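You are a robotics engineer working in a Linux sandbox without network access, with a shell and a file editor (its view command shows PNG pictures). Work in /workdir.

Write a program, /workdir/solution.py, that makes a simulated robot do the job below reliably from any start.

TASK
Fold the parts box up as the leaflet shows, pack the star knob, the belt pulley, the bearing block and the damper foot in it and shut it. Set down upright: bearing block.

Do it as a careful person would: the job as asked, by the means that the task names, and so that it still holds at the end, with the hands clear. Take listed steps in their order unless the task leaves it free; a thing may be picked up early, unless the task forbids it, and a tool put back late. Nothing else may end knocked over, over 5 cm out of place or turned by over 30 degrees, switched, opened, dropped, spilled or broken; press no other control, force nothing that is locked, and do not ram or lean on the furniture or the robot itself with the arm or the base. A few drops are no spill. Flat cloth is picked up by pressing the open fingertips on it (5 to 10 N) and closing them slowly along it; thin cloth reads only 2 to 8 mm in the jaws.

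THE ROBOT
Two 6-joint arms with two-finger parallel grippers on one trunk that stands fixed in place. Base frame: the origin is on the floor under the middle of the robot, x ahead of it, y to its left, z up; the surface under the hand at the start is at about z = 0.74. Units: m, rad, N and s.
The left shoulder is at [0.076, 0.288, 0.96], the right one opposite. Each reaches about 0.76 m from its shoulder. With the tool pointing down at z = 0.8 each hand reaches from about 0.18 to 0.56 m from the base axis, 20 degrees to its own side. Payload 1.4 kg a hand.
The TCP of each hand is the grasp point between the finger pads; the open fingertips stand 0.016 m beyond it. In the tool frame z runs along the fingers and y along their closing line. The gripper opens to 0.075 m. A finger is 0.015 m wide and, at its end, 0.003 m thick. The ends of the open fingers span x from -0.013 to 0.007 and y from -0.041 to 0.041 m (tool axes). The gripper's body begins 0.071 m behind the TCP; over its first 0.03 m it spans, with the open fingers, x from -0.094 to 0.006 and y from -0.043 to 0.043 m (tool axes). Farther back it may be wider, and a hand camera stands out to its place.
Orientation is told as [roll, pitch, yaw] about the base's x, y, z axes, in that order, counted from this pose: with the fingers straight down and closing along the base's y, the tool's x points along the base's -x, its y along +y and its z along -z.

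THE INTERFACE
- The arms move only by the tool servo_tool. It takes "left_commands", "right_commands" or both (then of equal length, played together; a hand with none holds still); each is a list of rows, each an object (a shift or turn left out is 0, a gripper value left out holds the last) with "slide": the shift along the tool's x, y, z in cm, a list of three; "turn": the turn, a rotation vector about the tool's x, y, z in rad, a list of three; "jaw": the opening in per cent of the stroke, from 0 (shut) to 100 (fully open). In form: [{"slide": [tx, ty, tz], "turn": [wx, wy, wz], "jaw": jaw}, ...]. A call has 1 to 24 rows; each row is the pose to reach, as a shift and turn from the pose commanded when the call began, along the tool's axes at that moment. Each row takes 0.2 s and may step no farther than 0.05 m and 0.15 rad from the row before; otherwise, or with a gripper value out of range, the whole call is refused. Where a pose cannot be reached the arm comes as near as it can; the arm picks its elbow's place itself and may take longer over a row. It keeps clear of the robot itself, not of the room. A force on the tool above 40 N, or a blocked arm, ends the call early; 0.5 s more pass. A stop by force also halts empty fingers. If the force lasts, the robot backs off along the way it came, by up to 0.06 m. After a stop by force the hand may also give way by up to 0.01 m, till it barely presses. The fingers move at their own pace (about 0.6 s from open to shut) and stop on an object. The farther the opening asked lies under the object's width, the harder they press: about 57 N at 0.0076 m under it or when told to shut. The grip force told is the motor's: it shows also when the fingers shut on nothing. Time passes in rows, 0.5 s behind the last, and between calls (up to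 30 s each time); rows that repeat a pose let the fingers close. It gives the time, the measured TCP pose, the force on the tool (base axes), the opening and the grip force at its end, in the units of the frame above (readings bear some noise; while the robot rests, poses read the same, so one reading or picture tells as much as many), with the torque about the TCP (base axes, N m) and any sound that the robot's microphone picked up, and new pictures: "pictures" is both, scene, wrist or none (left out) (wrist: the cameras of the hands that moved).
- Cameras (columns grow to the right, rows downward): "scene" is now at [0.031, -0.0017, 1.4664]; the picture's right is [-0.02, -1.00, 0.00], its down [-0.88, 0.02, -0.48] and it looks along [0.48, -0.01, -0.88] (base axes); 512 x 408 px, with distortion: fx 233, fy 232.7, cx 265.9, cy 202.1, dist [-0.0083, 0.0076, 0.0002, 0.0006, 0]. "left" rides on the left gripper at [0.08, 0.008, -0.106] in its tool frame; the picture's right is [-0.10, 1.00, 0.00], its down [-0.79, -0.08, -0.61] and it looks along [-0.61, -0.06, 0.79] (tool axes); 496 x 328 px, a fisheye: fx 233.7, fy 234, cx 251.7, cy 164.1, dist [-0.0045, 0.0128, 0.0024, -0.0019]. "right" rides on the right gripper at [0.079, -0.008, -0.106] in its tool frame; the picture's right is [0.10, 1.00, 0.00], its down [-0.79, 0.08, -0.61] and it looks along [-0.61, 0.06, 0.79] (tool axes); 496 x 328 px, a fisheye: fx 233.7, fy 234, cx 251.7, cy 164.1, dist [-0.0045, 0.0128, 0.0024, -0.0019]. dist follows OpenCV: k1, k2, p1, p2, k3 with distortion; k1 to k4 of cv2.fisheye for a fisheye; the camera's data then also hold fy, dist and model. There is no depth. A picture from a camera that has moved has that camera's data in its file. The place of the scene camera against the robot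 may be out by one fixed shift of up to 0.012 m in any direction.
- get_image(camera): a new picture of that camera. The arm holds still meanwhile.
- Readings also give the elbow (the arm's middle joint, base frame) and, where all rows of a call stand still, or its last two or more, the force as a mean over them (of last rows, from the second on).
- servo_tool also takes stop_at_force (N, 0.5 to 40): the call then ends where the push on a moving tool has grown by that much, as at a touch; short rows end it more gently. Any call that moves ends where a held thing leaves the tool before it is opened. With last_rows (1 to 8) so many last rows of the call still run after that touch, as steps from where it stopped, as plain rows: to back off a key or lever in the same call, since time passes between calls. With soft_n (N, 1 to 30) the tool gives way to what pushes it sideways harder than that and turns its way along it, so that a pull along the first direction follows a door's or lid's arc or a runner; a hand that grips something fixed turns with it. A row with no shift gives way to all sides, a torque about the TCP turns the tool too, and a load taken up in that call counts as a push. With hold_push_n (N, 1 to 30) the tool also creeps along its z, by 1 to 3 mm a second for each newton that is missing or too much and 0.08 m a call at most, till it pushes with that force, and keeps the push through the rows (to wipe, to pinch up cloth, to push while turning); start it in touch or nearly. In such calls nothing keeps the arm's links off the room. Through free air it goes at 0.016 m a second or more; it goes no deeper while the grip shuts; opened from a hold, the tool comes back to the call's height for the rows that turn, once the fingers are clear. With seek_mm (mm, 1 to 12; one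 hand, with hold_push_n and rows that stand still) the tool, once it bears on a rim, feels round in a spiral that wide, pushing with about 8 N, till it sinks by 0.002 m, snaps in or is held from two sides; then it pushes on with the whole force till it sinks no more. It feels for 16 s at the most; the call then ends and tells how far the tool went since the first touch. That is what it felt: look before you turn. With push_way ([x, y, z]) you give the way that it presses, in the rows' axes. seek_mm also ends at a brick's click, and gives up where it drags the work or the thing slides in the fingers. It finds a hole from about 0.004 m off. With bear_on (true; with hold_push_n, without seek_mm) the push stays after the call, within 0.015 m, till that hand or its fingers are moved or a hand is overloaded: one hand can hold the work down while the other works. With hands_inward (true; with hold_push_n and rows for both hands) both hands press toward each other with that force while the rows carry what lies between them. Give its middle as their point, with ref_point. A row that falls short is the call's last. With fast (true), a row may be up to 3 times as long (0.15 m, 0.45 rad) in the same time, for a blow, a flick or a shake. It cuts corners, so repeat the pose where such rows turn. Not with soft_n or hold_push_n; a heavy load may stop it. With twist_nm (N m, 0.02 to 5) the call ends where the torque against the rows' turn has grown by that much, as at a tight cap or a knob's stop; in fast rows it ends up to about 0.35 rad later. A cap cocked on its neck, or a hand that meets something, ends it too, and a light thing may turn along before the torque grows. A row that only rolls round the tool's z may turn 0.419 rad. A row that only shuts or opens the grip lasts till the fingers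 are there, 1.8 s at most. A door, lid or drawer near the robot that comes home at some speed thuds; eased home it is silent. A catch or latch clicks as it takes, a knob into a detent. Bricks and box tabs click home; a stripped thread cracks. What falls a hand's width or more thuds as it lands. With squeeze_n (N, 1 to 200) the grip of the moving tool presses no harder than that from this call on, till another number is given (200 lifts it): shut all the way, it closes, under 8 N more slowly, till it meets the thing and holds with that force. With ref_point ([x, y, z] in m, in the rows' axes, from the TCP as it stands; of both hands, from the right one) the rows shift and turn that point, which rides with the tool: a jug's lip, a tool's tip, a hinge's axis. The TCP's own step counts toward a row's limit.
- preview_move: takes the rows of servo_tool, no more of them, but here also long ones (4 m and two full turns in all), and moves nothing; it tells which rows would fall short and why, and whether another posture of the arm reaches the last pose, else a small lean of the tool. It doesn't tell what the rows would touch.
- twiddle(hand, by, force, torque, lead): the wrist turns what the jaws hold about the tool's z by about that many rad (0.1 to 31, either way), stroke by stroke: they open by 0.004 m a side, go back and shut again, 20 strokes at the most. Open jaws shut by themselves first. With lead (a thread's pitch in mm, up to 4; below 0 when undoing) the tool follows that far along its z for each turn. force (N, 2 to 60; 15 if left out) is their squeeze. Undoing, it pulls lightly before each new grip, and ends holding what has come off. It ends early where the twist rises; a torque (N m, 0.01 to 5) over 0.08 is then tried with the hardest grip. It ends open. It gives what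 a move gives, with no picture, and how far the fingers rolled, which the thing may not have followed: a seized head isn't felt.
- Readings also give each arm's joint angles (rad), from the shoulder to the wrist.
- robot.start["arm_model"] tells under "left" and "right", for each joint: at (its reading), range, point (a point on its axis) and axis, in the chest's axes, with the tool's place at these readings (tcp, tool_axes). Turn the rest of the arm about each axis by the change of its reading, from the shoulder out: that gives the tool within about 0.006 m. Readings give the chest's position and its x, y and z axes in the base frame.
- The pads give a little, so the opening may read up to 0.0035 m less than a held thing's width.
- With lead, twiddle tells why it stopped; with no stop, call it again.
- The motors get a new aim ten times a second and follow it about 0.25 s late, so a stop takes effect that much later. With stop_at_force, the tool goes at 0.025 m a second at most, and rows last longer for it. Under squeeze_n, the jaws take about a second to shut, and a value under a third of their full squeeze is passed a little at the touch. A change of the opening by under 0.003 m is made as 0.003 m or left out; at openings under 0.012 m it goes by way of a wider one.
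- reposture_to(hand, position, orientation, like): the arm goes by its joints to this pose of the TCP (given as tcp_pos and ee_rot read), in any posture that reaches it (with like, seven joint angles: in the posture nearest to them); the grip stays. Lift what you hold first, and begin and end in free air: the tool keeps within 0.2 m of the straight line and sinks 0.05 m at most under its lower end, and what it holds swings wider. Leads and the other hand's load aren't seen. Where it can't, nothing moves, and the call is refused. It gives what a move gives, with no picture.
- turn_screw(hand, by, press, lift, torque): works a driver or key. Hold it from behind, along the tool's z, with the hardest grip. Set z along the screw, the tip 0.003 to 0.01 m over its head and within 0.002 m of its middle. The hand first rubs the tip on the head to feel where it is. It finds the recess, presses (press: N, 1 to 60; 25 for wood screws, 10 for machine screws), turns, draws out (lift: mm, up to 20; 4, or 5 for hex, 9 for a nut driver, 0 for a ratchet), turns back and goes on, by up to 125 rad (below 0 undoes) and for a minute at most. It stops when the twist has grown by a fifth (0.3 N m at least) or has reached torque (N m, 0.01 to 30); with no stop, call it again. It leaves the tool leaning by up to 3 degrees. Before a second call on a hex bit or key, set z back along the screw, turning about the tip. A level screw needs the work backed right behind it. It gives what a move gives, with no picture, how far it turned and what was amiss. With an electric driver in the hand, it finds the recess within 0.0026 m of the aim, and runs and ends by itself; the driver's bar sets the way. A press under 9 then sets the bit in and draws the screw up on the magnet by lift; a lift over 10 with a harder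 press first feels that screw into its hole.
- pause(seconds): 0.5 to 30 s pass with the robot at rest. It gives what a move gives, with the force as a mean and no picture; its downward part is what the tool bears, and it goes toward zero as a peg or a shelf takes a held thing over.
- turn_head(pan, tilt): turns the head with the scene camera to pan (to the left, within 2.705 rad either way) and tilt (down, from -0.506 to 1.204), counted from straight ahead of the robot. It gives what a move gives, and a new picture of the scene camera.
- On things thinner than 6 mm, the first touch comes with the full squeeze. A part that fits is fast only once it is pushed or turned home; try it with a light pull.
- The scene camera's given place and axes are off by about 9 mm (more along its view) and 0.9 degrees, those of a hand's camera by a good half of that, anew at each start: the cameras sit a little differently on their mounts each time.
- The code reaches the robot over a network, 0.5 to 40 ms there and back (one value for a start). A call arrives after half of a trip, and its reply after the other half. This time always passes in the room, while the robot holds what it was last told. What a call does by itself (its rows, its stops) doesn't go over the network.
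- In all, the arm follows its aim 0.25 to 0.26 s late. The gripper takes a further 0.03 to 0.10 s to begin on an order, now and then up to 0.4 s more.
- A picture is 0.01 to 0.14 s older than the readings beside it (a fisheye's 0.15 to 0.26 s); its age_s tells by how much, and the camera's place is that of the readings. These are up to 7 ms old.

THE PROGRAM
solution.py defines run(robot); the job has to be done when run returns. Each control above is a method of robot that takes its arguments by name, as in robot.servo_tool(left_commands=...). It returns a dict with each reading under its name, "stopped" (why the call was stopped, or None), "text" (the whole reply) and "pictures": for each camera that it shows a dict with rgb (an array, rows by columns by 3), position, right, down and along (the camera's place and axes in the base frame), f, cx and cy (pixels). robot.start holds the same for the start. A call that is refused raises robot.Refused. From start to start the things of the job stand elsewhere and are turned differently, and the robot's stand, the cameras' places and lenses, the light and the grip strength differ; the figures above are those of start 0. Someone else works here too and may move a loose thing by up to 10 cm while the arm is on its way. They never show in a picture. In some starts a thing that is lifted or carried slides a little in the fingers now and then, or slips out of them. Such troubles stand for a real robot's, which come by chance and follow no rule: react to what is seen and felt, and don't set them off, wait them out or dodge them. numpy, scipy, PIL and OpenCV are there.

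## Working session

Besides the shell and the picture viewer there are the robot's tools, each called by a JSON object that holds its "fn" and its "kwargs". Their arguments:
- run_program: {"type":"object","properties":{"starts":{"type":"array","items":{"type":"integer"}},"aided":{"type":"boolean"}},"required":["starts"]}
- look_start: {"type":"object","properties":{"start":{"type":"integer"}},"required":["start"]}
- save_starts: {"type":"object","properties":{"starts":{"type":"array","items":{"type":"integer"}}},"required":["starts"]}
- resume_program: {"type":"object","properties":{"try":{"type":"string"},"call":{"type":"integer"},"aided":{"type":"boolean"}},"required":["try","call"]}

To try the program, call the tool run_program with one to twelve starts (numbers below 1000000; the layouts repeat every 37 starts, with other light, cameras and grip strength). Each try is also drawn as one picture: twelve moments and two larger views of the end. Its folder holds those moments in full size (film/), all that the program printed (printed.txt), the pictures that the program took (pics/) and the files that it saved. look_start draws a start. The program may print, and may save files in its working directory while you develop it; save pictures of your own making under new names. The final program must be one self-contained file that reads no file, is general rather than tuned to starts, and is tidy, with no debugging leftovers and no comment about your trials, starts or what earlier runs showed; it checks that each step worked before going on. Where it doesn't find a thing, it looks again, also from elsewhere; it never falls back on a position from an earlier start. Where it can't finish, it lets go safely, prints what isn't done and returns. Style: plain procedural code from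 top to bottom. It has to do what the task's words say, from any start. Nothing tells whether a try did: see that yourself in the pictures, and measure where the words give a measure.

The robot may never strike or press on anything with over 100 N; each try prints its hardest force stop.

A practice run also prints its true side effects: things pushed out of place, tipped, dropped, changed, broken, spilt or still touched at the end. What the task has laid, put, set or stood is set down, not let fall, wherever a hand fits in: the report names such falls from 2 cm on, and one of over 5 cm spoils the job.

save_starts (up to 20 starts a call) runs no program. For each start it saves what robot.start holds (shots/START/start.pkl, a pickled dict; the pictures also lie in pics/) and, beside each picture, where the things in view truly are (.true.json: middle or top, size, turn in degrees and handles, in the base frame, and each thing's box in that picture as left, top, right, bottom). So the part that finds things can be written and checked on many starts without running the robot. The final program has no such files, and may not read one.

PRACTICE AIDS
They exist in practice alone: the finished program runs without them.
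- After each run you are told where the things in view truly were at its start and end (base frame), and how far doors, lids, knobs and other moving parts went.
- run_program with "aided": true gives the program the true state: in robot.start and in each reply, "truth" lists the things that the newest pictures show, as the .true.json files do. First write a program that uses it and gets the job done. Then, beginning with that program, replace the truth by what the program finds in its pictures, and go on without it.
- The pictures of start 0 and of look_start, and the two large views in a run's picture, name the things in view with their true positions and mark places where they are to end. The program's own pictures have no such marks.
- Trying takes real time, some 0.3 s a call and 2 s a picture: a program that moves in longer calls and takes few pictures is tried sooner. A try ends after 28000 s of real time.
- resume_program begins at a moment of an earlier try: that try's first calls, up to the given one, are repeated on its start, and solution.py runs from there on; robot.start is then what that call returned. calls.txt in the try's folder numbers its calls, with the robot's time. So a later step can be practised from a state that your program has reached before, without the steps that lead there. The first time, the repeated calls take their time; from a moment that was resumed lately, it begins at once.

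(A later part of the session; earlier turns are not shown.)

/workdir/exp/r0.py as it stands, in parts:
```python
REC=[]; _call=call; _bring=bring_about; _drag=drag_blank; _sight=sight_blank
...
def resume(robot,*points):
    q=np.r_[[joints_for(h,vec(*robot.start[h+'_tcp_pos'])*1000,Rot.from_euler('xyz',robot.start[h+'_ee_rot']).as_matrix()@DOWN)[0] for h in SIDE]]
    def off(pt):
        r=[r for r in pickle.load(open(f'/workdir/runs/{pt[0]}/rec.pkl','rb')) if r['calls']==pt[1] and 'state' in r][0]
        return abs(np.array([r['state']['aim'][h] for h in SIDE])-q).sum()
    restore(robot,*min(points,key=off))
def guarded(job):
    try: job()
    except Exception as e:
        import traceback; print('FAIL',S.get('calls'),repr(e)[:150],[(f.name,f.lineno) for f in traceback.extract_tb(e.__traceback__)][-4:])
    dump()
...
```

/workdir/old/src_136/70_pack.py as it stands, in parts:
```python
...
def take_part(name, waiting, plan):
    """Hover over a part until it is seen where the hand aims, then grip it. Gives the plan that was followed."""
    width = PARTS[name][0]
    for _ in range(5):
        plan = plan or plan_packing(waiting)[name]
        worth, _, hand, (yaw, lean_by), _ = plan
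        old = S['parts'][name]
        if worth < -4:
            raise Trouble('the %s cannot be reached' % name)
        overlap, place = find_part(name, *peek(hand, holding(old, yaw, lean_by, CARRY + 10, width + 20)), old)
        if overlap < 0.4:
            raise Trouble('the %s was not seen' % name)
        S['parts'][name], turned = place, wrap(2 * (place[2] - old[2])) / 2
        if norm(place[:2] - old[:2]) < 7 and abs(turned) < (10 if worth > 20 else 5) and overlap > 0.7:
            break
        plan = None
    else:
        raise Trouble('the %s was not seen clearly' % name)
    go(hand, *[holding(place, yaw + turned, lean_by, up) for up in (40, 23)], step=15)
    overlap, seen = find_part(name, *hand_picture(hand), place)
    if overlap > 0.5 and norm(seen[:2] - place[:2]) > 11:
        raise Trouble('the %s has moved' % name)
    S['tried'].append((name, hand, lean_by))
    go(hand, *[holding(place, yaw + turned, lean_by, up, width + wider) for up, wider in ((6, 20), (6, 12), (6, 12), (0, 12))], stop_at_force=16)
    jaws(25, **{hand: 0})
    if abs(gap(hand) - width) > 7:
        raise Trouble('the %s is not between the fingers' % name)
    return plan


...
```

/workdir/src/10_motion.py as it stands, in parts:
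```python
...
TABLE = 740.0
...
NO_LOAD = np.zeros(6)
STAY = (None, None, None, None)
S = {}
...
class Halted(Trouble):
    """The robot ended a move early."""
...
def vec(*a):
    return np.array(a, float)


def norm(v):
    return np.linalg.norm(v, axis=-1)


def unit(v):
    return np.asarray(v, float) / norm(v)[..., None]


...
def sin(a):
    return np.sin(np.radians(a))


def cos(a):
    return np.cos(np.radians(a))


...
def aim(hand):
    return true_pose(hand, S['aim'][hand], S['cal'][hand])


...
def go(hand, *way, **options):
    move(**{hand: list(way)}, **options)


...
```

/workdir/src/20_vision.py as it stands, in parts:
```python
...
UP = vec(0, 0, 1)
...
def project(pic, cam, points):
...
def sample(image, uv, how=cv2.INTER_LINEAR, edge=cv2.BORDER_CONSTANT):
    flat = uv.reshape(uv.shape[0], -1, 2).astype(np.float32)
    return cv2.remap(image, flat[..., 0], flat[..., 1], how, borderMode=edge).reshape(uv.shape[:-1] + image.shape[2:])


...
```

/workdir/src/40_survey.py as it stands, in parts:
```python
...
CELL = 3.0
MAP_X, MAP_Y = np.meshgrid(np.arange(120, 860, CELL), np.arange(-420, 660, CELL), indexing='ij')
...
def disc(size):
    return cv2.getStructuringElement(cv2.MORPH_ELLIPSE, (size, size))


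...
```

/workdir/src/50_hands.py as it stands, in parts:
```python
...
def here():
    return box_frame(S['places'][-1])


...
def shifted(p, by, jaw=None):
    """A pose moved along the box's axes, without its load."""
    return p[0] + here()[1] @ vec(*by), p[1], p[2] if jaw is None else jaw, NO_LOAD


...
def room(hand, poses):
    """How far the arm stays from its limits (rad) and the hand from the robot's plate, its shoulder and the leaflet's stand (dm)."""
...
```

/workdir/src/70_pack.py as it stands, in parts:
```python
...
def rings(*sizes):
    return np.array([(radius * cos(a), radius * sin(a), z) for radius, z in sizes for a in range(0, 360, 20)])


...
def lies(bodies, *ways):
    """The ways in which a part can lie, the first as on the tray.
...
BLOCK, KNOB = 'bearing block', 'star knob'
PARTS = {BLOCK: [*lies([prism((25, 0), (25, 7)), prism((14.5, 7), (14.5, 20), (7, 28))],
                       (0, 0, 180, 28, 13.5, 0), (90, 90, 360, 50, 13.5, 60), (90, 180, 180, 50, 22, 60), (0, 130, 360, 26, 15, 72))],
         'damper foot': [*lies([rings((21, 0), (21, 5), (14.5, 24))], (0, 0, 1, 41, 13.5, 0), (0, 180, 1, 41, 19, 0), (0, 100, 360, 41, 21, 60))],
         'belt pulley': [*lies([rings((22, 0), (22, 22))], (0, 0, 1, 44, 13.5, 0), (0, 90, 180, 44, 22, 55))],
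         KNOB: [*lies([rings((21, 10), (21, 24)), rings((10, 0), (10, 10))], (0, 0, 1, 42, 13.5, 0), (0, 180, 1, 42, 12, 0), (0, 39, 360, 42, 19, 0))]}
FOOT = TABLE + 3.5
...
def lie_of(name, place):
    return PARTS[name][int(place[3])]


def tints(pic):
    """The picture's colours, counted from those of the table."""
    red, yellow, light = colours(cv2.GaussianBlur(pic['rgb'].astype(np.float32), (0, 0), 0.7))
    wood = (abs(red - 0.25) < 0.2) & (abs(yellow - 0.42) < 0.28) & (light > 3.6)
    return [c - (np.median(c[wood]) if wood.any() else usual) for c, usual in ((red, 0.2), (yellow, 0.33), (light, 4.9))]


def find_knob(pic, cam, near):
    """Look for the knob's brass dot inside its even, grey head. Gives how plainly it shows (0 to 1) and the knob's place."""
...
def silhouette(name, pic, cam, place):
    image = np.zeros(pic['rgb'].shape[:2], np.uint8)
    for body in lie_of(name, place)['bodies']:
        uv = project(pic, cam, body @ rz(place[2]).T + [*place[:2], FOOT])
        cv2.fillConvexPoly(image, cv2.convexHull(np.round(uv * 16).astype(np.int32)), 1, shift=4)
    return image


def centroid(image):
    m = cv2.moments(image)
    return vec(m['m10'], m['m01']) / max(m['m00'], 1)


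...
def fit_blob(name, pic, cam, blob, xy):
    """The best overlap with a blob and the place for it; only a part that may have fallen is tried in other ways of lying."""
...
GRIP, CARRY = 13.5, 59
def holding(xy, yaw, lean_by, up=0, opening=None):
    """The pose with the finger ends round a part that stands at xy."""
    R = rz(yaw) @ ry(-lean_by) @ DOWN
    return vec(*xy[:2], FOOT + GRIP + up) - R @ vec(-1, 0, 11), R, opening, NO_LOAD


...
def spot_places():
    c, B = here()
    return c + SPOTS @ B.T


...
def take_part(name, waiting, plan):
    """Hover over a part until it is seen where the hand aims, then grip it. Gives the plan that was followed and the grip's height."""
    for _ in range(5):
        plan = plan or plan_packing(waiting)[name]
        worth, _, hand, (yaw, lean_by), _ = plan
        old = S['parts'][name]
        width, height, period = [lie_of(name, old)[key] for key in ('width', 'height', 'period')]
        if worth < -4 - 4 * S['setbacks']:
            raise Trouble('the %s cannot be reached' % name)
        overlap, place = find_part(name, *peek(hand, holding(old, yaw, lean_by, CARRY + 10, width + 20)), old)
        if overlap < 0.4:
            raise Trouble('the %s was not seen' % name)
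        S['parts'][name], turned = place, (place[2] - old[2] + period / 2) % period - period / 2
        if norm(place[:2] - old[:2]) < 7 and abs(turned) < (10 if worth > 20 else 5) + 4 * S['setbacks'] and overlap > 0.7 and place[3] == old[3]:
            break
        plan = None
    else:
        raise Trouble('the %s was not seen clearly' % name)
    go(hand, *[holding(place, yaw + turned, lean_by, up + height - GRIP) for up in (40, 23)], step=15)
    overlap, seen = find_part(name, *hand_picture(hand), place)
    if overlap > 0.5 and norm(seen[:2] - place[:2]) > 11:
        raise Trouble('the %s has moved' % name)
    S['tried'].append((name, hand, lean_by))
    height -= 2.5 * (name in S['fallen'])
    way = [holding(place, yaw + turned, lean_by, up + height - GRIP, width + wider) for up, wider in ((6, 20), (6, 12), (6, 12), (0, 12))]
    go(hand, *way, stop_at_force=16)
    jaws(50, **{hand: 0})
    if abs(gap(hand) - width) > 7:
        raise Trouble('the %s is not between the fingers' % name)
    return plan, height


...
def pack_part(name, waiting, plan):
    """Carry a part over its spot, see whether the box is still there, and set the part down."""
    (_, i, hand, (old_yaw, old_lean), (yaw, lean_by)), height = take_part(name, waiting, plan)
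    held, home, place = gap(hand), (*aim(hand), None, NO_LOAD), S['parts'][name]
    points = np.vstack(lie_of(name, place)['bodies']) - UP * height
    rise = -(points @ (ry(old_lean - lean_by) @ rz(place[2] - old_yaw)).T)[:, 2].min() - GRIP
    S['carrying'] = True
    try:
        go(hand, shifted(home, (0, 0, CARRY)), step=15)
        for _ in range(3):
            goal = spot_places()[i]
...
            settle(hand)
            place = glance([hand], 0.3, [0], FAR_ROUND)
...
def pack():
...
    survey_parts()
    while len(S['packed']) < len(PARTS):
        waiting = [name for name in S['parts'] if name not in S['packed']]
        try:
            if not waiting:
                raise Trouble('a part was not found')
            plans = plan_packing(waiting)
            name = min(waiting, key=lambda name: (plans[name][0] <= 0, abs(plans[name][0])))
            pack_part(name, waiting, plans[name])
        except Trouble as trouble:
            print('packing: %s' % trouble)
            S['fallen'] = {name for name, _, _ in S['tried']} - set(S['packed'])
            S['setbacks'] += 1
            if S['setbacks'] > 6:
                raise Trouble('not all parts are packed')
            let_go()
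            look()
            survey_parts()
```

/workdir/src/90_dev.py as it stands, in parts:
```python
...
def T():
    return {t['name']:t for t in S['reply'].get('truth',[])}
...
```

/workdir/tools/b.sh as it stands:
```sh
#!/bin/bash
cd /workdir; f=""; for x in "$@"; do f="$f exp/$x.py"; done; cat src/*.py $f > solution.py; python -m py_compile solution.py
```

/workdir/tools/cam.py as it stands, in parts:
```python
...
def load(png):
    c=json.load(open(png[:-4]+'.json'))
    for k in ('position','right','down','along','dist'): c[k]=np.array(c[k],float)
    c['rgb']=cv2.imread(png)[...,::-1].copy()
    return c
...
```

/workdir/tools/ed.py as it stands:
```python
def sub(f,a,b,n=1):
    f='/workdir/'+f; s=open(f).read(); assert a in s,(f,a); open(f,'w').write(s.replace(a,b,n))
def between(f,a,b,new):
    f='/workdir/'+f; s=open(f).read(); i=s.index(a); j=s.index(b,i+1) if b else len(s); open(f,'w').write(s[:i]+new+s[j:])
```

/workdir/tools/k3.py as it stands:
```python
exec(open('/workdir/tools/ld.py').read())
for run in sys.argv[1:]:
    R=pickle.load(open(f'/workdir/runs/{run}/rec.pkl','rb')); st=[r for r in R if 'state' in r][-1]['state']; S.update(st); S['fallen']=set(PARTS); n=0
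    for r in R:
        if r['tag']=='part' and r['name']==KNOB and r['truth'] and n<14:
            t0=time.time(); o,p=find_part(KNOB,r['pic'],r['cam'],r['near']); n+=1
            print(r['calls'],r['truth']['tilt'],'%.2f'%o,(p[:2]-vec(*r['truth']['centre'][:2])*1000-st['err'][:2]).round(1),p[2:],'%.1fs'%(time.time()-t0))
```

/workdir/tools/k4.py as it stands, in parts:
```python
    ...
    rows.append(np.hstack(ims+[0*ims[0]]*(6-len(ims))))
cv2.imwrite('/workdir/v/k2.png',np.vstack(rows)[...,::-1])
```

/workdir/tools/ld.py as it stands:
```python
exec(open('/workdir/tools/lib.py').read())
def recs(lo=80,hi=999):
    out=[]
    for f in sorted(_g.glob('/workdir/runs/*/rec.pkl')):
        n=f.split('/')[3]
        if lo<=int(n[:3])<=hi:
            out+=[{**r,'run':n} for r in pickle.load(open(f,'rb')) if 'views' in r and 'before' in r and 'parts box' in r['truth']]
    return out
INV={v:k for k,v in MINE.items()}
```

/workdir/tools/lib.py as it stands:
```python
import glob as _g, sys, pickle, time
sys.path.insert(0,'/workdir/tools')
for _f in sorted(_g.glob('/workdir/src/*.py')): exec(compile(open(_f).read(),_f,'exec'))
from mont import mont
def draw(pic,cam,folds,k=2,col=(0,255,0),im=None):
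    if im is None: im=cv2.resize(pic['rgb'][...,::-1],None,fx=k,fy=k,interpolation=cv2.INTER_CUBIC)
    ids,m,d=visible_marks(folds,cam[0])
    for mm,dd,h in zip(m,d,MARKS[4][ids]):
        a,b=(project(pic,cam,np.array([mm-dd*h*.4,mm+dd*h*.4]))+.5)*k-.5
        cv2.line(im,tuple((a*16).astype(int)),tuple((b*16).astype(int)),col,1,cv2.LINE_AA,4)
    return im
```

```bash
cd /workdir; python - <<'E'
exec(open('/workdir/tools/ed.py').read())
f='src/70_pack.py'
between(f,"def find_part(","def hand_picture",'''def blobs(name, pic, cam):
    """The blobs of a part's colour and about its size, each with its x and y. The grey knob is tried at several levels of darkness."""
    red, yellow, light = tints(pic)
    masks = {BLOCK: [(red < -0.42) & (yellow > -0.25)], 'damper foot': [(red > 0.3) & (yellow < 0.06)],
             'belt pulley': [(red > 0.1) & (yellow > 0.1) & (red + yellow + 0.45 * np.minimum(light, 0) > 0.22)],
             KNOB: [(light + yellow < level) & (abs(red + 0.05) < 0.3) for level in np.arange(-1.3, -0.5, 0.12)]}
    uv = project(pic, cam, np.stack([MAP_X, MAP_Y, 0 * MAP_X + FOOT + 14], -1))
    for mask in masks[name]:
        mask, labels = cv2.morphologyEx(mask.astype(np.uint8), cv2.MORPH_OPEN, disc(3)), np.zeros(mask.shape, np.float32)
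        for i, contour in enumerate(cv2.findContours(mask, cv2.RETR_EXTERNAL, cv2.CHAIN_APPROX_NONE)[0]):
            cv2.drawContours(labels, [contour], 0, i + 1, cv2.FILLED)
        top = sample(labels, uv, cv2.INTER_NEAREST).astype(int)
        for i in np.nonzero(abs(np.bincount(top.ravel()) * CELL ** 2 - 2700) < 2200)[0]:
            if name != KNOB or np.median(yellow[labels == i]) < 0.02:
                yield (labels == i).astype(np.uint8), vec(MAP_X[top == i].mean(), MAP_Y[top == i].mean())


def find_part(name, pic, cam, near=None):
    """The blob that is most like a part (within 0.13 m of near): their overlap and the part's place."""
    best = 0, None
    if name != KNOB or name in S['fallen']:
        for blob, xy in blobs(name, pic, cam):
            if S['edge'] - 30 < xy[0] < 720 and xy[1] < S['places'][-1][1] + 90 and (near is None or norm(xy - near[:2]) < 130):
                best = max(best, fit_blob(name, pic, cam, blob, xy), key=lambda f: f[0])
    return find_knob(pic, cam, near) if name == KNOB and best[0] < 0.76 else best


''')
E
python tools/k3.py 137_start169 141_start169 2>&1 | tail -40
cat > tools/k6.py <<'E'
exec(open('/workdir/tools/ld.py').read())
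from multiprocessing import Pool
data=pickle.load(open('/workdir/v/knobs.pkl','rb'))
def one(d):
    S.update(edge=d['edge'],places=d['places'],fallen={KNOB}); true=vec(*d['truth']['centre'][:2])*1000+d['err'][:2]; good=(0,0,0); bad=(0,0,0)
    for blob,xy in blobs(KNOB,d['pic'],d['cam']):
        if S['edge'] - 30 < xy[0] < 720 and xy[1] < S['places'][-1][1] + 90 and (d['near'] is None or norm(xy - d['near'][:2]) < 130):
            o,p=fit_blob(KNOB,d['pic'],d['cam'],blob,xy); e=norm(p[:2]-true)
            if e<18: good=max(good,(o,e,p[3]==int(d['truth']['tilt']>170)))
            else: bad=max(bad,(o,*p[:2]))
    return (*good,*bad,len(d['pic']['rgb'])>400,d['near'] is None)
r=np.array(Pool(4).map(one,data))
for nm,k in (('scene',r[:,6]>0),('hand far',(r[:,6]==0)&(r[:,7]>0)),('hand near',r[:,7]==0)):
    q=r[k]; print(nm,len(q),'good',np.percentile(q[:,0],[10,25,50,90]).round(2).tolist(),'bad',np.percentile(q[:,3],[50,75,90,100]).round(2).tolist(),'wrong',((q[:,3]>q[:,0])&(q[:,3]>.76)).sum(),'found',((q[:,3]<q[:,0])&(q[:,0]>.76)).sum(),'err',np.percentile(q[q[:,0]>.76,1],[50,90,100]).round(1),'lie ok',q[q[:,0]>.76,2].mean().round(2))
E
python tools/k6.py
```

```text
238 0 0.89 [-1.6 -5.9] [0. 0.] 0.5s
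307 0 0.90 [-0.4  1.5] [0. 0.] 0.4s
310 0 0.86 [-4.4  1.1] [0. 0.] 0.2s
326 39 0.87 [-6.9 -0.6] [27.  2.] 0.5s
327 39 0.86 [-9.8  2.8] [12.  2.] 0.5s
330 39 0.80 [ -0.2 -11.5] [-3.  2.] 1.2s
334 39 0.11 [-192.9    9.7] [0. 0.] 0.5s
338 39 0.83 [-12.7  -4.2] [0. 0.] 1.1s
341 39 0.86 [-6.6 -3.2] [6. 2.] 1.3s
345 39 1.00 [11.6 -3.4] [0. 0.] 0.2s
349 39 0.10 [6.9 3.8] [0. 0.] 0.4s
359 39 0.86 [-6.  -1.9] [3. 2.] 0.5s
360 39 0.87 [-10.1   4.4] [9. 2.] 0.5s
363 39 0.05 [ 140.6 -230.8] [0. 0.] 0.9s
238 0 0.90 [-1.4 -5.8] [0. 0.] 0.6s
307 0 0.89 [-0.3  0.3] [0. 0.] 0.4s
310 0 0.87 [-4.5  1.6] [0. 0.] 0.2s
326 180 0.89 [-11.1  -2.8] [30.  2.] 0.3s
327 180 0.89 [-14.9   0.7] [336.   2.] 0.3s
330 180 0.88 [  4.4 -14.9] [21.  2.] 1.2s
334 180 0.82 [-2.4  3.9] [3. 2.] 0.4s
338 180 0.83 [-9.5 -7.1] [330.   2.] 0.9s
341 180 0.85 [-3.9 -5. ] [51.  2.] 1.0s
345 180 0.83 [15.9 -9.4] [225.   2.] 0.4s
359 180 0.89 [-11.3  -3.1] [30.  2.] 0.4s
360 180 0.88 [-14.2   1.1] [30.  2.] 0.3s
363 180 0.83 [-4.2  3.1] [6. 2.] 0.5s
367 180 0.82 [-10.8  -5.1] [69.  2.] 0.9s
scene 57 good [0.66, 0.77, 0.84, 0.91] bad [0.28, 0.47, 0.56, 0.73] wrong 0 found 43 err [ 9.4 14.3 15. ] lie ok 0.33
hand far 25 good [0.8, 0.81, 0.83, 0.85] bad [0.66, 0.71, 0.82, 0.85] wrong 4 found 21 err [ 9.7 17.3 17.7] lie ok 0.08
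hand near 137 good [0.64, 0.77, 0.87, 0.91] bad [0.22, 0.39, 0.6, 0.88] wrong 1 found 105 err [ 4.7  8.7 15.5] lie ok 0.69
```

```bash
cd /workdir; cat > tools/k7.py <<'E'
exec(open('/workdir/tools/ld.py').read())
from multiprocessing import Pool
data=pickle.load(open('/workdir/v/knobs.pkl','rb'))[::3]
for run in ('137_start169','141_start169'):
    R=pickle.load(open(f'/workdir/runs/{run}/rec.pkl','rb')); st=[r for r in R if 'state' in r][-1]['state']
    data+=[{**r,'err':st['err'],'edge':st['edge'],'places':st['places']} for r in R if r['tag']=='part' and r['name']==KNOB and r['truth'] and r['truth']['tilt']>3][:11]
data=[d for d in data if len(d['pic']['rgb'])<400]
for d in data:
    d['true']=vec(*d['truth']['centre'][:2])*1000+d['err'][:2]; d['lie']={0:0,180:1,39:2}.get(d['truth']['tilt'],0)
    d['blobs']=[(b,xy) for b,xy in blobs(KNOB,d['pic'],d['cam']) if norm(xy-d['true'])<20]
def one(a):
    R,h,r=a; S['fallen']=set(); out=[]
    L=[*lies([rings((R,h),(R,24)),rings((r,0),(r,h))],(0,0,1,42,13.5,0),(0,180,1,42,12,0),(0,39,360,42,19,0))]
    for d in data:
        if not d['blobs']: continue
        f=[]
        for l in L:
            PARTS[KNOB]=[l]; f.append(max((fit_blob(KNOB,d['pic'],d['cam'],b,xy) for b,xy in d['blobs']),key=lambda f:f[0]))
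        out.append([d['lie']]+[x[0] for x in f]+[norm(x[1][:2]-d['true']) for x in f])
    out=np.array(out); s=f'{a}'
    for k in range(3):
        q=out[(out[:,0]==k)&(out[:,1:4].max(1)>.76)]; s+=f' | {k} n{len(q)} '+' '.join('%.2f'%x for x in np.median(q[:,1:4],0))+' ok%.2f e%.1f'%(((q[:,1:4]-[0,0,.02]).argmax(1)==k).mean(),np.median(q[:,4+k]))
    return s
for s in Pool(4).map(one,[(21,10,10),(20,9,10),(19,9,10),(18,9,10),(19,11,10),(20,12,11),(19,7,10),(18,11,11)]): print(s)
E
python tools/k7.py
```

```text
(21, 10, 10) | 0 n41 0.88 0.87 0.87 ok0.56 e4.5 | 1 n13 0.76 0.80 0.83 ok0.15 e4.4 | 2 n3 0.78 0.83 0.82 ok0.67 e8.5
(20, 9, 10) | 0 n41 0.88 0.85 0.88 ok0.73 e4.2 | 1 n13 0.79 0.83 0.85 ok0.31 e4.7 | 2 n3 0.81 0.84 0.83 ok0.67 e8.5
(19, 9, 10) | 0 n40 0.86 0.82 0.88 ok0.53 e4.3 | 1 n13 0.84 0.85 0.87 ok0.23 e4.9 | 2 n3 0.84 0.85 0.88 ok1.00 e7.7
(18, 9, 10) | 0 n39 0.83 0.77 0.87 ok0.23 e4.2 | 1 n13 0.85 0.86 0.88 ok0.08 e5.0 | 2 n2 0.85 0.83 0.87 ok0.50 e6.7
(19, 11, 10) | 0 n40 0.86 0.80 0.88 ok0.50 e4.4 | 1 n13 0.85 0.87 0.86 ok0.77 e4.1 | 2 n3 0.85 0.83 0.86 ok0.67 e6.6
(20, 12, 11) | 0 n40 0.88 0.83 0.88 ok0.70 e4.6 | 1 n13 0.83 0.85 0.84 ok0.92 e4.0 | 2 n3 0.84 0.83 0.85 ok0.67 e8.4
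(19, 7, 10) | 0 n41 0.87 0.83 0.88 ok0.49 e4.4 | 1 n13 0.81 0.83 0.88 ok0.00 e5.5 | 2 n3 0.81 0.84 0.88 ok1.00 e9.0
(18, 11, 11) | 0 n38 0.83 0.76 0.87 ok0.29 e4.2 | 1 n13 0.86 0.86 0.88 ok0.08 e4.6 | 2 n2 0.83 0.81 0.88 ok1.00 e7.3
```

```bash
cd /workdir; python - <<'E'
s=open('/workdir/tools/k7.py').read()
s=s[:s.index('def one(a)')]+'''def one(a):
    S['fallen']=set(); PARTS[KNOB]=[*lies([rings(*a)],(0,0,1,42,13.5,0))]; out=[]
    for d in data:
        if not d['blobs']: continue
        o,p=max((fit_blob(KNOB,d['pic'],d['cam'],b,xy) for b,xy in d['blobs']),key=lambda f:f[0]); w=unit((d['true']-d['cam'][0][:2])); e=p[:2]-d['true']
        out.append([d['lie'],o,norm(e),e@w])
    out=np.array(out); s=f'{a}'
    for k in range(3):
        q=out[(out[:,0]==k)&(out[:,1]>.74)]; s+=f' | {k} n{len(q)} o%.2f e%.1f along%.1f'%tuple(np.median(q[:,1:],0))
    return s
for s in Pool(4).map(one,[((20,4),(20,20)),((19,4),(19,20)),((19,6),(19,20)),((19,6),(19,22)),((18,4),(18,22)),((20,8),(20,20)),((13,2),(20,8),(20,18),(13,24)),((19,8),(19,22))]): print(s)
'''
open('/workdir/tools/k7.py','w').write(s)
E
python tools/k7.py
```

```text
((20, 4), (20, 20)) | 0 n39 o0.85 e5.9 along3.6 | 1 n13 o0.81 e5.1 along-4.2 | 2 n2 o0.84 e2.2 along-1.9
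((19, 4), (19, 20)) | 0 n39 o0.83 e6.0 along3.6 | 1 n13 o0.85 e5.2 along-4.4 | 2 n2 o0.85 e2.4 along-2.1
((19, 6), (19, 20)) | 0 n35 o0.82 e5.3 along3.6 | 1 n13 o0.86 e4.5 along-3.6 | 2 n2 o0.86 e1.3 along-0.8
((19, 6), (19, 22)) | 0 n39 o0.83 e6.0 along3.6 | 1 n13 o0.85 e5.2 along-4.4 | 2 n2 o0.85 e2.4 along-2.1
((18, 4), (18, 22)) | 0 n39 o0.81 e5.6 along2.4 | 1 n13 o0.84 e5.9 along-5.2 | 2 n2 o0.82 e3.5 along-3.4
((20, 8), (20, 20)) | 0 n37 o0.83 e6.3 along5.2 | 1 n13 o0.85 e3.8 along-2.6 | 2 n2 o0.88 e0.8 along0.5
((13, 2), (20, 8), (20, 18), (13, 24)) | 0 n40 o0.83 e4.7 along2.3 | 1 n13 o0.87 e6.9 along-6.3 | 2 n2 o0.88 e5.2 along-5.1
((19, 8), (19, 22)) | 0 n35 o0.82 e5.3 along3.6 | 1 n13 o0.86 e4.5 along-3.6 | 2 n2 o0.86 e1.3 along-0.8
```

```bash
cd /workdir; python - <<'E'
exec(open('/workdir/tools/ed.py').read())
f='src/70_pack.py'
between(f,"         KNOB: [*lies(","FOOT =","""         KNOB: [*lies([rings((19.5, 0), (19.5, 15))], (0, 0, 1, 42, 13.5, 0))]}
""")
sub(f,"    height -= 2.5 * (name in S['fallen'])\n","    height -= (FOOT - TABLE) * (name in S['fallen'])\n")
sub(f,"    return plan, height\n","    return plan\n")
sub(f," Gives the plan that was followed and the grip's height."," Gives the plan that was followed.")
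sub(f,'''    (_, i, hand, (old_yaw, old_lean), (yaw, lean_by)), height = take_part(name, waiting, plan)''','''    _, i, hand, (old_yaw, old_lean), (yaw, lean_by) = take_part(name, waiting, plan)''')
sub(f,'''    points = np.vstack(lie_of(name, place)['bodies']) - UP * height
''','''    points = np.vstack(lie_of(name, place)['bodies']) - UP * lie_of(name, place)['height']
''')
sub(f,"best[0] < 0.76 else","best[0] < 0.74 else")
sub(f,"if S['setbacks'] > 6:","if S['setbacks'] > 9:")
sub(f,"worth < -4 - 4 * S['setbacks']","worth < -4 - 3 * S['setbacks']")
E
cat > exp/k8.py <<'E'
_pp2=pack_part
def pack_part(name,waiting,plan):
    if name in S.setdefault('dropped',[]): 
        _pp2(name,waiting,plan); S['setbacks']=0; return
    S['dropped'].append(name); rng=np.random.default_rng(SEED+len(S['dropped']))
    _,i,hand,(yaw0,lean0),(yaw,lean_by)=take_part(name,waiting,plan)
    home=(*aim(hand),None,NO_LOAD); go(hand,shifted(home,(0,0,CARRY)),step=15)
    a=S['parts'][name][:2]; b=spot_places()[i][:2]; xy=a+(b-a)*rng.uniform(0.0,0.5)
    lean=max((-30,38),key=lambda l:abs(l-lean0)*(room(hand,[holding(xy,yaw0,l,CARRY)])>0.05))
    go(hand,holding(xy,yaw0,lean,CARRY)); go(hand,(None,None,75,None),STAY,STAY,STAY)
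    t=T().get(name); c,B=here(); print('DROP',name[:3],lean-lean0,end=' ')
    S['watch']=name; raise Halted('test')
_sp=survey_parts
def survey_parts():
    _sp(); n=S.get('watch')
    if n:
        t=[r['truth'] for r in REC if r['tag']=='part' and r['name']==n and r['truth']][-1]; c,B=here()
        print('lies',np.round(B.T@(vec(*t['centre'])*1000-c)),'t',t['tilt'],'seen',S['parts'].get(n),end='; ')
def run(robot):
    def job():
        resume(robot,*POINTS); pack()
    guarded(job)
SEED=1; POINTS=[('137_start169',236),('137_start161',239),('137_start163',238),('137_start166',233),('137_start167',235),('137_start168',242)]
E
tools/b.sh r0 r1 k8
```

```text
(no output)
```

{"fn": "resume_program", "kwargs": {"try": "137_start169", "call": 236, "aided": true}}

```text
start 169: the program ran to its end; ended at 1290 s after 338 calls; force stops 0; side effects: order tray was pushed out of place; picture: runs/142_start169/film.png
truly, at the start (base frame, m): parts box middle [0.425, 0.156, 0.741], turned -101.0 degrees; star knob middle [0.524, -0.111, 0.756], turned 114.0 degrees; parts box inside top [0.426, 0.156, 0.743], turned -101.0 degrees; belt pulley middle [0.495, -0.045, 0.755], turned 114.0 degrees; bearing block middle [0.435, -0.15, 0.758], turned -156.0 degrees; damper foot middle [0.406, -0.085, 0.756], turned 114.0 degrees; parts box right front ear middle [0.311, 0.068, 0.741], turned to -0.0 degrees (shut 90.0, open 0.0); parts box front wall middle [0.333, 0.173, 0.741], turned to -0.0 degrees (shut 90.0, open 0.0); parts box wall top middle [0.309, 0.178, 0.741], turned to -0.0 degrees (shut 90.0, open 0.0); parts box inner wall middle [0.285, 0.183, 0.741], turned to 0.0 degrees (shut 90.0, open 0.0); parts box right side middle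 [0.404, 0.05, 0.741], turned to 0.0 degrees (shut 90.0, open 0.0); blue t-shirt middle [0.388, -0.349, 0.777], its own corners (two of the hem, then the upper outer ends) [[0.364, -0.378, 0.745], [0.375, -0.319, 0.745], [0.358, -0.26, 0.745], [0.434, -0.395, 0.745]], the middle of its top edge [0.402, -0.322, 0.804], 19% lying open; shirt basket middle [0.38, -0.34, 0.77], turned -90.0 degrees; order tray middle [0.464, -0.098, 0.747], turned 114.0 degrees; parts box left front ear middle [0.351, 0.28, 0.741], turned to -0.0 degrees (shut 90.0, open 0.0); parts box right back ear middle [0.495, 0.033, 0.741], turned to 0.0 degrees (shut 90.0, open 0.0)
truly, at the end (base frame, m): parts box middle [0.322, 0.194, 0.741], turned -52.0 degrees; star knob middle [0.314, 0.237, 0.755], turned -76.0 degrees; parts box inside top [0.323, 0.195, 0.743], turned -52.0 degrees; belt pulley middle [0.331, 0.148, 0.754], turned -105.0 degrees; bearing block middle [0.281, 0.211, 0.757], turned 32.0 degrees; damper foot middle [0.366, 0.177, 0.755], turned -58.0 degrees; parts box left side middle [0.269, 0.261, 0.763], turned to 91.6 degrees (shut 90.0, open 0.0); parts box left back ear middle [0.338, 0.285, 0.762], turned to 88.9 degrees (shut 90.0, open 0.0); parts box wall top middle [0.268, 0.151, 0.784], turned to 91.5 degrees (shut 90.0, open 0.0); parts box back wall middle [0.393, 0.25, 0.753], turned to 32.8 degrees (shut 90.0, open 0.0); parts box inner wall middle [0.271, 0.154, 0.763], turned to 87.5 degrees (shut 90.0, open 0.0); parts box front wall middle [0.266, 0.149, 0.763], turned to 89.3 degrees (shut 90.0, open 0.0); parts box right back ear middle [0.415, 0.188, 0.763], turned to 87.5 degrees (shut 90.0, open 0.0); parts box left lid wing middle [0.389,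 0.361, 0.816], turned to 62.4 degrees (shut 90.0, open 0.0); parts box right side middle [0.376, 0.126, 0.763], turned to 89.8 degrees (shut 90.0, open 0.0); parts box lid middle [0.45, 0.295, 0.803], turned to 1.9 degrees (shut 90.0, open 0.0)
truly, parts that move: parts box right front ear turns from 90 (shut) to 0 (open) degrees: -0 at the start, -0 to 89.5 on the way, 89.5 at the end; parts box front wall turns from 90 (shut) to 0 (open) degrees: -0 at the start, -0 to 89.3 on the way, 89.3 at the end; parts box wall top turns from 90 (shut) to 0 (open) degrees: -0 at the start, -0 to 91.5 on the way, 91.5 at the end; parts box inner wall turns from 90 (shut) to 0 (open) degrees: 0 at the start, 0 to 88.1 on the way, 87.5 at the end; parts box right side turns from 90 (shut) to 0 (open) degrees: 0 at the start, 0 to 89.8 on the way, 89.8 at the end; parts box left front ear turns from 90 (shut) to 0 (open) degrees: -0 at the start, -0 to -0 on the way, -0 at the end; parts box right back ear turns from 90 (shut) to 0 (open) degrees: 0 at the start, 0 to 87.8 on the way, 87.5 at the end; parts box left side turns from 90 (shut) to 0 (open) degrees: 91.6 at the start, 91.6 to 91.6 on the way, 91.6 at the end
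DROP dam -10 packing: test
257:; lies [199.  -1.  16.] t 0 seen [395.5 -73.1   0.    0. ]; packing: stopped in row 3 (left hand): the held thing left the tool; the commanded pose is now the measured one
278:; lies [220. -27.  16.] t 0 seen [ 375.7 -101.7    0.     0. ]; 295:glance-0.10; packing: stopped in row 4 (left hand): the force on the tool changed by as much as was asked; the commanded pose now lies on the row's line, as far along as the tool got
309: d[-35  78  25]; 313:; lies [ 273. -129.   16.] t 0 seen [374.4 -86.3 279.    2. ]; packing: stopped in row 3 (left hand): the force on the tool changed by as much as was asked; the commanded pose now lies on the row's line, as far along as the tool got
345:BW33; lies [ 270. -131.   16.] t 0 seen [380.4 -95.    0.    0. ]; DROP sta 10 packing: test
366:; lies [263.  33.  16.] t 0 seen [504.1  19.1   0.    0. ]; DROP bea 10 packing: test
387:; lies [221. -49.  17.] t 90 seen [409.5   2.4 195.    3. ]; packing: stopped in row 4 (right hand): the force on the tool changed by as much as was asked; the commanded pose now lies on the row's line, as far along as the tool got
413:; lies [222. -49.  17.] t 90 seen [409.3   2.8 186.    3. ]; packing: stopped in row 4 (right hand): the force on the tool changed by as much as was asked; the commanded pose now lies on the row's line, as far along as the tool got
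439:; lies [222. -49.  17.] t 90 seen [409.7   2.8 189.    3. ]; 469:bea l-28>36 [1 2] ; packing: the star knob has moved
484:; lies [-32. -19.  17.] t 0 seen [272.1 215.4   0.    0. ]; 510:dam r-12>36 [-1 -3] ; DROP bel 38 packing: test
529:; lies [126.  86.  11.] t 180 seen [454.6 158.2   0.    0. ]; 551:bel l-12 [0 4] t180; 574:sta l36 [ 2 -6] ;
```

{"fn": "resume_program", "kwargs": {"try": "137_start167", "call": 235, "aided": true}}

```text
start 167: the program ran to its end; ended at 1195 s after 371 calls; force stops 0; side effects: none; picture: runs/143_start167/film.png
truly, at the start (base frame, m): parts box middle [0.413, 0.128, 0.741], turned -105.0 degrees; star knob middle [0.404, -0.122, 0.756], turned -79.0 degrees; parts box inside top [0.414, 0.127, 0.743], turned -105.0 degrees; belt pulley middle [0.418, -0.193, 0.755], turned -79.0 degrees; bearing block middle [0.501, -0.104, 0.758], turned 11.0 degrees; damper foot middle [0.514, -0.175, 0.756], turned -79.0 degrees; order tray middle [0.46, -0.149, 0.747], turned -79.0 degrees; parts box right front ear middle [0.292, 0.049, 0.741], turned to -0.0 degrees (shut 90.0, open 0.0); parts box inner wall middle [0.275, 0.166, 0.741], turned to -0.0 degrees (shut 90.0, open 0.0); parts box wall top middle [0.299, 0.159, 0.741], turned to -0.0 degrees (shut 90.0, open 0.0); parts box right side middle [0.384, 0.024, 0.741], turned to 0.0 degrees (shut 90.0, open 0.0); parts box front wall middle [0.323, 0.153, 0.741], turned to -0.0 degrees (shut 90.0, open 0.0); parts box right back ear middle [0.473, -0.001, 0.741], turned to 0.0 degrees (shut 90.0, open 0.0); blue t-shirt middle [0.488, -0.399, 0.777], its own corners (two of the hem, then the upper outer ends) [[0.464, -0.428, 0.745],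 [0.475, -0.369, 0.745], [0.458, -0.31, 0.745], [0.534, -0.445, 0.745]], the middle of its top edge [0.502, -0.372, 0.804], 19% lying open; shirt basket middle [0.48, -0.39, 0.77], turned -90.0 degrees; parts box right lid wing middle [0.564, -0.016, 0.741], turned to 0.0 degrees (shut 90.0, open 0.0)
truly, at the end (base frame, m): parts box middle [0.36, 0.074, 0.741], turned -77.0 degrees; star knob middle [0.329, 0.104, 0.755], turned -43.0 degrees; parts box inside top [0.362, 0.075, 0.743], turned -77.0 degrees; belt pulley middle [0.388, 0.042, 0.754], turned -38.0 degrees; bearing block middle [0.382, 0.122, 0.757], turned 136.0 degrees; damper foot middle [0.344, 0.029, 0.755], turned 11.0 degrees; parts box right side middle [0.38, -0.01, 0.763], turned to 89.2 degrees (shut 90.0, open 0.0); parts box right back ear middle [0.444, 0.03, 0.763], turned to 82.6 degrees (shut 90.0, open 0.0); parts box wall top middle [0.294, 0.058, 0.784], turned to 90.8 degrees (shut 90.0, open 0.0); parts box back wall middle [0.448, 0.095, 0.752], turned to 28.8 degrees (shut 90.0, open 0.0); parts box inner wall middle [0.297, 0.059, 0.763], turned to 88.3 degrees (shut 90.0, open 0.0); parts box front wall middle [0.29, 0.058, 0.763], turned to 89.3 degrees (shut 90.0, open 0.0); parts box left back ear middle [0.413, 0.15, 0.762], turned to 88.9 degrees (shut 90.0, open 0.0); parts box left side middle [0.34, 0.158, 0.763], turned to 91.5 degrees (shut 90.0, open 0.0); parts box right lid wing middle [0.538, 0.025, 0.81], turned to 62.8 degrees (shut 90.0, open 0.0); parts box lid middle [0.522, 0.113, 0.796], turned to 2.0 degrees (shut 90.0, open 0.0)
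truly, parts that move: parts box right front ear turns from 90 (shut) to 0 (open) degrees: -0 at the start, -34.5 to 147.2 on the way, 89.5 at the end; parts box inner wall turns from 90 (shut) to 0 (open) degrees: -0 at the start, -0 to 108.6 on the way, 88.3 at the end; parts box wall top turns from 90 (shut) to 0 (open) degrees: -0 at the start, -0 to 97.6 on the way, 90.8 at the end; parts box right side turns from 90 (shut) to 0 (open) degrees: 0 at the start, 0 to 148.1 on the way, 89.2 at the end; parts box front wall turns from 90 (shut) to 0 (open) degrees: -0 at the start, -0 to 90.7 on the way, 89.3 at the end; parts box right back ear turns from 90 (shut) to 0 (open) degrees: 0 at the start, -34.4 to 142.1 on the way, 82.6 at the end; parts box right lid wing turns from 90 (shut) to 0 (open) degrees: 0 at the start, -0.8 to 113.5 on the way, 62.8 at the end; parts box left front ear turns from 90 (shut) to 0 (open) degrees: -0 at the start, -39.1 to 145.1 on the way, 89.6 at the end
DROP sta 58 packing: test
256:LFE90 LID5; lies [219.  14.  16.] t 180 seen [ 408.  -152.1    0.     0. ]; 279:sta r-12 [6 0] t180; DROP dam 2 packing: test
298:; lies [258.  98.  16.] t 0 seen [ 499.7 -173.3  123.     2. ]; 323:dam r28>-20 [0 0] ; DROP bel -66 packing: test
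348:; lies [124.  22.  22.] t 90 seen [398.1 -56.2 135.    1. ]; 365:glance0.39; packing: the belt pulley lies on its side
387:; lies [40. 36. 25.] t 90 seen [397.8  30.9  33.    1. ]; DROP bea 10 packing: test
408:; lies [115.  96.  13.] t 90 seen [467.3 -26.4 171.    3. ]; 433:bea r28 [-2  3] ; packing: the belt pulley lies on its side
464:BW29; lies [-46.  38.  17.] t 0 seen [373.8 115.    0.    0. ]; packing: the belt pulley lies on its side
494:; lies [-47.  37.  17.] t 0 seen [373.8 115.    0.    0. ]; packing: the belt pulley lies on its side
524:; lies [-47.  38.  17.] t 0 seen [373.8 115.    0.    0. ]; packing: the belt pulley lies on its side
554:; lies [-46.  37.  17.] t 0 seen [373.8 115.    0.    0. ]; packing: the belt pulley lies on its side
584:; lies [-46.  37.  17.] t 0 seen [373.8 115.    0.    0. ]; 606:bel l-12>36 [-3 -9] ;
```

```bash
cd /workdir; grep " see \| plan \|jaws<take" runs/143_start167/trace.txt | awk '$1>295 && $1<500' | grep -v "False\| 0 True" | sed 's/  */ /g' | cut -c1-110 | grep -v "see star\|see damper foot 0.. \[" | head -70
```

```text
300 see bearing block 0.73 [ 4.5 -3.1] -8
300 see damper foot 0.91 [ 0.7 -4.7] lie 2 tilt 0
300 see belt pulley 0.77 [ 2.7 -2.9] 
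303 see damper foot 0.96 [-0.4 -2.6] 
306 see damper foot 0.97 [-1.1 -0.3] 
309 see damper foot 0.97 [-0.9 -1.3] 
311 jaws<take_part:26 R[262,89,9] e1,0,-1 F0,0,2 g41 box d1,-2,0 
311 plan damper foot [ 9. 1. 303. 28. 135. -20.] [('damper foot', 'right', 0)]
323 see damper foot 0.91 [2.2 2.2] 
326 see belt pulley 0.93 [-3.1 -0.4] 
329 see belt pulley 0.90 [-3.2 -0.2] 
331 jaws<take_part:26 R[275,-2,12] e0,0,1 F0,-1,2 g43 box d1,-2,0 
331 plan belt pulley [ 34. 0. 330. 36. 30. 36.] [('belt pulley', 'right', 36)]
350 see bearing block 0.73 [ 5.4 -3.1] -14
350 see belt pulley 0.86 [ 1.1 -2.6] lie 1 tilt 90
353 see belt pulley 0.90 [-2.1 0.3] lie 1 tilt 90
356 see belt pulley 0.90 [-2.1 0.2] lie 1 tilt 90
359 see belt pulley 0.90 [-2.4 0.4] lie 1 tilt 90
361 jaws<take_part:26 R[127,12,17] e-2,0,-0 F1,0,2 g45 box d0,-2,0 
361 plan belt pulley [ 0. 1. 315. 12. 15. 12.] [('belt pulley', 'right', 0)]
373 see belt pulley 0.94 [ 2.3 -0.3] lie 1 tilt 90
389 see bearing block 0.74 [ 5.3 -2.8] -14
389 see belt pulley 0.94 [ 3.8 -0.4] lie 1 tilt 90
392 see bearing block 0.96 [-0.8 -2.9] -2
395 see bearing block 0.96 [-0.8 -2.7] -2
397 jaws<take_part:26 R[206,99,12] e0,-2,-2 F0,-2,-0 g25 box d0,-2,1 
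397 plan bearing block [32. 0. -3. 28. 45. 28.] [('bearing block', 'right', 28)]
410 see bearing block 0.68 [-0.7 2.2] -54 lie 3 tilt 90
410 see belt pulley 0.91 [ 3.6 -0.5] lie 1 tilt 90
413 see bearing block 0.77 [-7.1 5. ] 84 lie 1 tilt 90
416 see bearing block 0.89 [-9.3 9.6] -90 lie 1 tilt 90
419 see bearing block 0.88 [-8.1 9.7] -90 lie 1 tilt 90
421 jaws<take_part:26 R[105,81,10] e0,1,0 F0,-2,1 g50 box d1,-2,1 
421 plan bearing block [ 0. 0. 360. 28. 45. 28.] [('bearing block', 'right', -28)]
433 see bearing block 0.95 [3.2 3.1] -1
436 see belt pulley 0.95 [2.9 0.2] lie 1 tilt 90
439 see belt pulley 0.96 [ 2.8 -0.8] lie 1 tilt 90
444 jaws<take_part:26 R[45,34,17] e-5,4,3 F-1,-1,5 g46 box d1,-2,1 
444 plan belt pulley [ 0. 1. 48. 36. 0. 36.] [('belt pulley', 'right', 36)]
456 see belt pulley 0.95 [2. 0.7] lie 1 tilt 90
466 see belt pulley 0.87 [ 1.2 -1.3] lie 1 tilt 90
469 see belt pulley 0.95 [ 5.4 -1.5] lie 1 tilt 90
474 jaws<take_part:26 L[43,26,17] e0,1,-1 F0,-1,1 g43 box d1,-2,0 
474 plan belt pulley [ 0. 1. 354. 36. 0. 36.] [('belt pulley', 'left', 36)]
486 see belt pulley 0.96 [ 4.5 -1.6] lie 1 tilt 90
496 see belt pulley 0.94 [ 1.8 -0.4] lie 1 tilt 90
499 see belt pulley 0.94 [5.3 0.1] lie 1 tilt 90
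```

```bash
cd /workdir; cat > tools/k9.py <<'E'
exec(open('/workdir/tools/ld.py').read())
ims=[]
for spec in sys.argv[1:]:
    run,name,*calls=spec.split(','); R=pickle.load(open(f'/workdir/runs/{run}/rec.pkl','rb')); S.update([r for r in R if 'state' in r][0]['state']); S['fallen']=set(PARTS)
    for r in R:
        if r['tag']=='part' and r['name'].startswith(name) and str(r['calls']) in calls:
            o,p=find_part(r['name'],r['pic'],r['cam'],r['near']); own=silhouette(r['name'],r['pic'],r['cam'],p); k=int(np.sqrt(own.sum())*1.5); c=centroid(own)
            im=cv2.resize(cv2.getRectSubPix(r['pic']['rgb'],(2*k,2*k),tuple(map(float,c))),(200,200),interpolation=cv2.INTER_CUBIC)
            m=cv2.resize(cv2.getRectSubPix(own*255,(2*k,2*k),tuple(map(float,c))),(200,200))>127
            cv2.drawContours(im,cv2.findContours(m.astype(np.uint8),cv2.RETR_LIST,cv2.CHAIN_APPROX_NONE)[0],-1,(255,255,255),1)
            cv2.putText(im,'%d %.2f L%d t%s'%(r['calls'],o,p[3],r['truth'] and r['truth']['tilt']),(2,14),0,.5,(0,0,255),1); ims.append(im)
ims+=[0*ims[0]]*(-len(ims)%6)
cv2.imwrite('/workdir/v/k2.png',np.vstack([np.hstack(ims[i:i+6]) for i in range(0,len(ims),6)])[...,::-1])
E
grep " see bearing\| see damper" runs/142_start169/trace.txt | awk '$1>255 && $1<470' | grep "lie" | cut -c1-80 | tr '\n' ';'
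```

```text
315 see damper foot 0.92 [-10.5   3.8]  lie 2 tilt 0;389 see bearing block 0.78 [-4.4  0.6] -34 lie 3 tilt 90;389 see damper foot 0.91 [-3.  -4.8]  lie 2 tilt 0;393 see bearing block 0.95 [-5.3  4.9] 89 lie 1 tilt 90;399 see bearing block 0.94 [-8.1  5.5] -88 lie 1 tilt 90;402 see bearing block 0.91 [-6.6  4.4] 86 lie 1 tilt 90;415 see bearing block 0.76 [-4.7  0.9] -43 lie 3 tilt 90;415 see damper foot 0.92 [-1.5 -4.4]  lie 2 tilt 0;419 see bearing block 0.94 [-3.4  6.6] -88 lie 1 tilt 90;425 see bearing block 0.93 [-8.   5.5] -88 lie 1 tilt 90;428 see bearing block 0.91 [-6.6  4.3] 86 lie 1 tilt 90;441 see bearing block 0.75 [-4.2  0.9] -40 lie 3 tilt 90;445 see bearing block 0.93 [-3.2  7. ] 89 lie 1 tilt 90;451 see bearing block 0.93 [-8.   5.8] -88 lie 1 tilt 90;454 see bearing block 0.90 [-7.9  6.2] 89 lie 1 tilt 90;
```

```bash
cd /workdir; python - <<'E'
import json,glob,numpy as np
seen=set()
for f in sorted(glob.glob('shots/*/**/*.true.json',recursive=True)):
    d=json.load(open(f)); d=d if isinstance(d,list) else d.get('things',d); T={t['name']:t for t in d}
    if all(n in T for n in ('order tray','star knob','belt pulley','bearing block','damper foot')):
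        t=T['order tray']; a=np.radians(t['yaw']); R=np.array([[np.cos(a),-np.sin(a)],[np.sin(a),np.cos(a)]])
        seen.add((tuple(t['size']),tuple(tuple((np.round((np.array(T[n]['centre'][:2])-t['centre'][:2])@R*1000/4)*4).astype(int).tolist()) for n in ('star knob','belt pulley','bearing block','damper foot'))))
for s in sorted(seen)[:8]: print(s)
print(len(seen))
E
sed -n '/^def clearance/,/^def pass_lid/p;/^def pack_part/,$p' src/70_pack.py
```

```text
((0.15, 0.2, 0.014), ((-36, -52), (36, -52), (-36, 48), (36, 48)))
((0.15, 0.2, 0.014), ((-36, -52), (36, -48), (-36, 48), (36, 48)))
((0.15, 0.2, 0.014), ((-36, -48), (36, -52), (-36, 48), (36, 48)))
((0.15, 0.2, 0.014), ((-36, -48), (36, -48), (-36, 48), (36, 48)))
4
def clearance(p, others):
    """How far a hand stays from the box, from parts standing at the other places and from the things beside the tray."""
    fingers = finger_points(p[2])[::5]
    points, spare = p[0] + np.vstack([fingers, SHELL]) @ p[1].T, np.r_[np.zeros(len(fingers)), np.full(len(SHELL), 12)]
    on_tray = 70 - norm(points[:, None, :2] - np.array(S['tray'])[:, :2]).min(1)
    least = np.max([points[:, 2] - TABLE - 65, on_map(S['clear'], points[None])[0], on_tray * 9], 0)
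    least = np.minimum(least, from_panels(points, set(PANELS) - {'floor'}))
    for other in others:
        least = np.minimum(least, np.hypot(np.maximum(norm(points[:, :2] - other[:2]) - 23, 0), np.maximum(points[:, 2] - FOOT - 26, 0)))
    return (least - spare).min()


def pass_lid(hand, goal, over=0):
def pack_part(name, waiting, plan):
    """Carry a part over its spot, see whether the box is still there, and set the part down."""
    _, i, hand, (old_yaw, old_lean), (yaw, lean_by) = take_part(name, waiting, plan)
    held, home, place = gap(hand), (*aim(hand), None, NO_LOAD), S['parts'][name]
    points = np.vstack(lie_of(name, place)['bodies']) - UP * lie_of(name, place)['height']
    rise = -(points @ (ry(old_lean - lean_by) @ rz(place[2] - old_yaw)).T)[:, 2].min() - GRIP
    S['carrying'] = True
    try:
        go(hand, shifted(home, (0, 0, CARRY)), step=15)
        for _ in range(3):
            goal = spot_places()[i]
            pass_lid(hand, holding(goal, yaw, lean_by, CARRY + rise))
            settle(hand)
            place = glance([hand], 0.3, [0], FAR_ROUND)
            if place is None or norm((place - S['places'][-1]) * [1, 1, 1.5]) < 6:
                break
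            S['places'].append(place)
        go(hand, holding(goal, yaw, lean_by, rise + 10), step=12, stop_at_force=18)
        settle(hand)
        go(hand, holding(goal, yaw, lean_by, rise - 1.5), STAY, step=4)
    except Halted:
        if gap(hand) > held - 5:
            put_back(hand, home)
        raise
    finally:
        S['carrying'] = False
    if gap(hand) < held - 12:
        raise Trouble('the %s has slipped from the fingers' % name)
    jaws(**{hand: min(gap(hand) + 10, max(held + 6, 56))})
    go(hand, holding(goal, yaw, lean_by, CARRY + 10), step=15)
    jaws(**{hand: 75})
    overlap, place = find_part(name, *hand_picture(hand), goal)
    if overlap < 0.3 or not in_box(place):
        raise Trouble('the %s is not seen in the box' % name)
    if lie_of(name, place)['righting']:
        raise Trouble('the %s lies on its side' % name)
    S['parts'][name], S['packed'][name] = vec(*goal[:2], 0, 0), i


def pack():
    S.update(parts={}, packed={}, tray=[], tried=[], fallen=set(), setbacks=0)
    survey_parts()
    while len(S['packed']) < len(PARTS):
        waiting = [name for name in S['parts'] if name not in S['packed']]
        try:
            if not waiting:
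                raise Trouble('a part was not found')
            plans = plan_packing(waiting)
            name = min(waiting, key=lambda name: (plans[name][0] <= 0, abs(plans[name][0])))
            pack_part(name, waiting, plans[name])
        except Trouble as trouble:
            print('packing: %s' % trouble)
            S['fallen'] = {name for name, _, _ in S['tried']} - set(S['packed'])
            S['setbacks'] += 1
            if S['setbacks'] > 9:
                raise Trouble('not all parts are packed')
            let_go()
            look()
            survey_parts()
```

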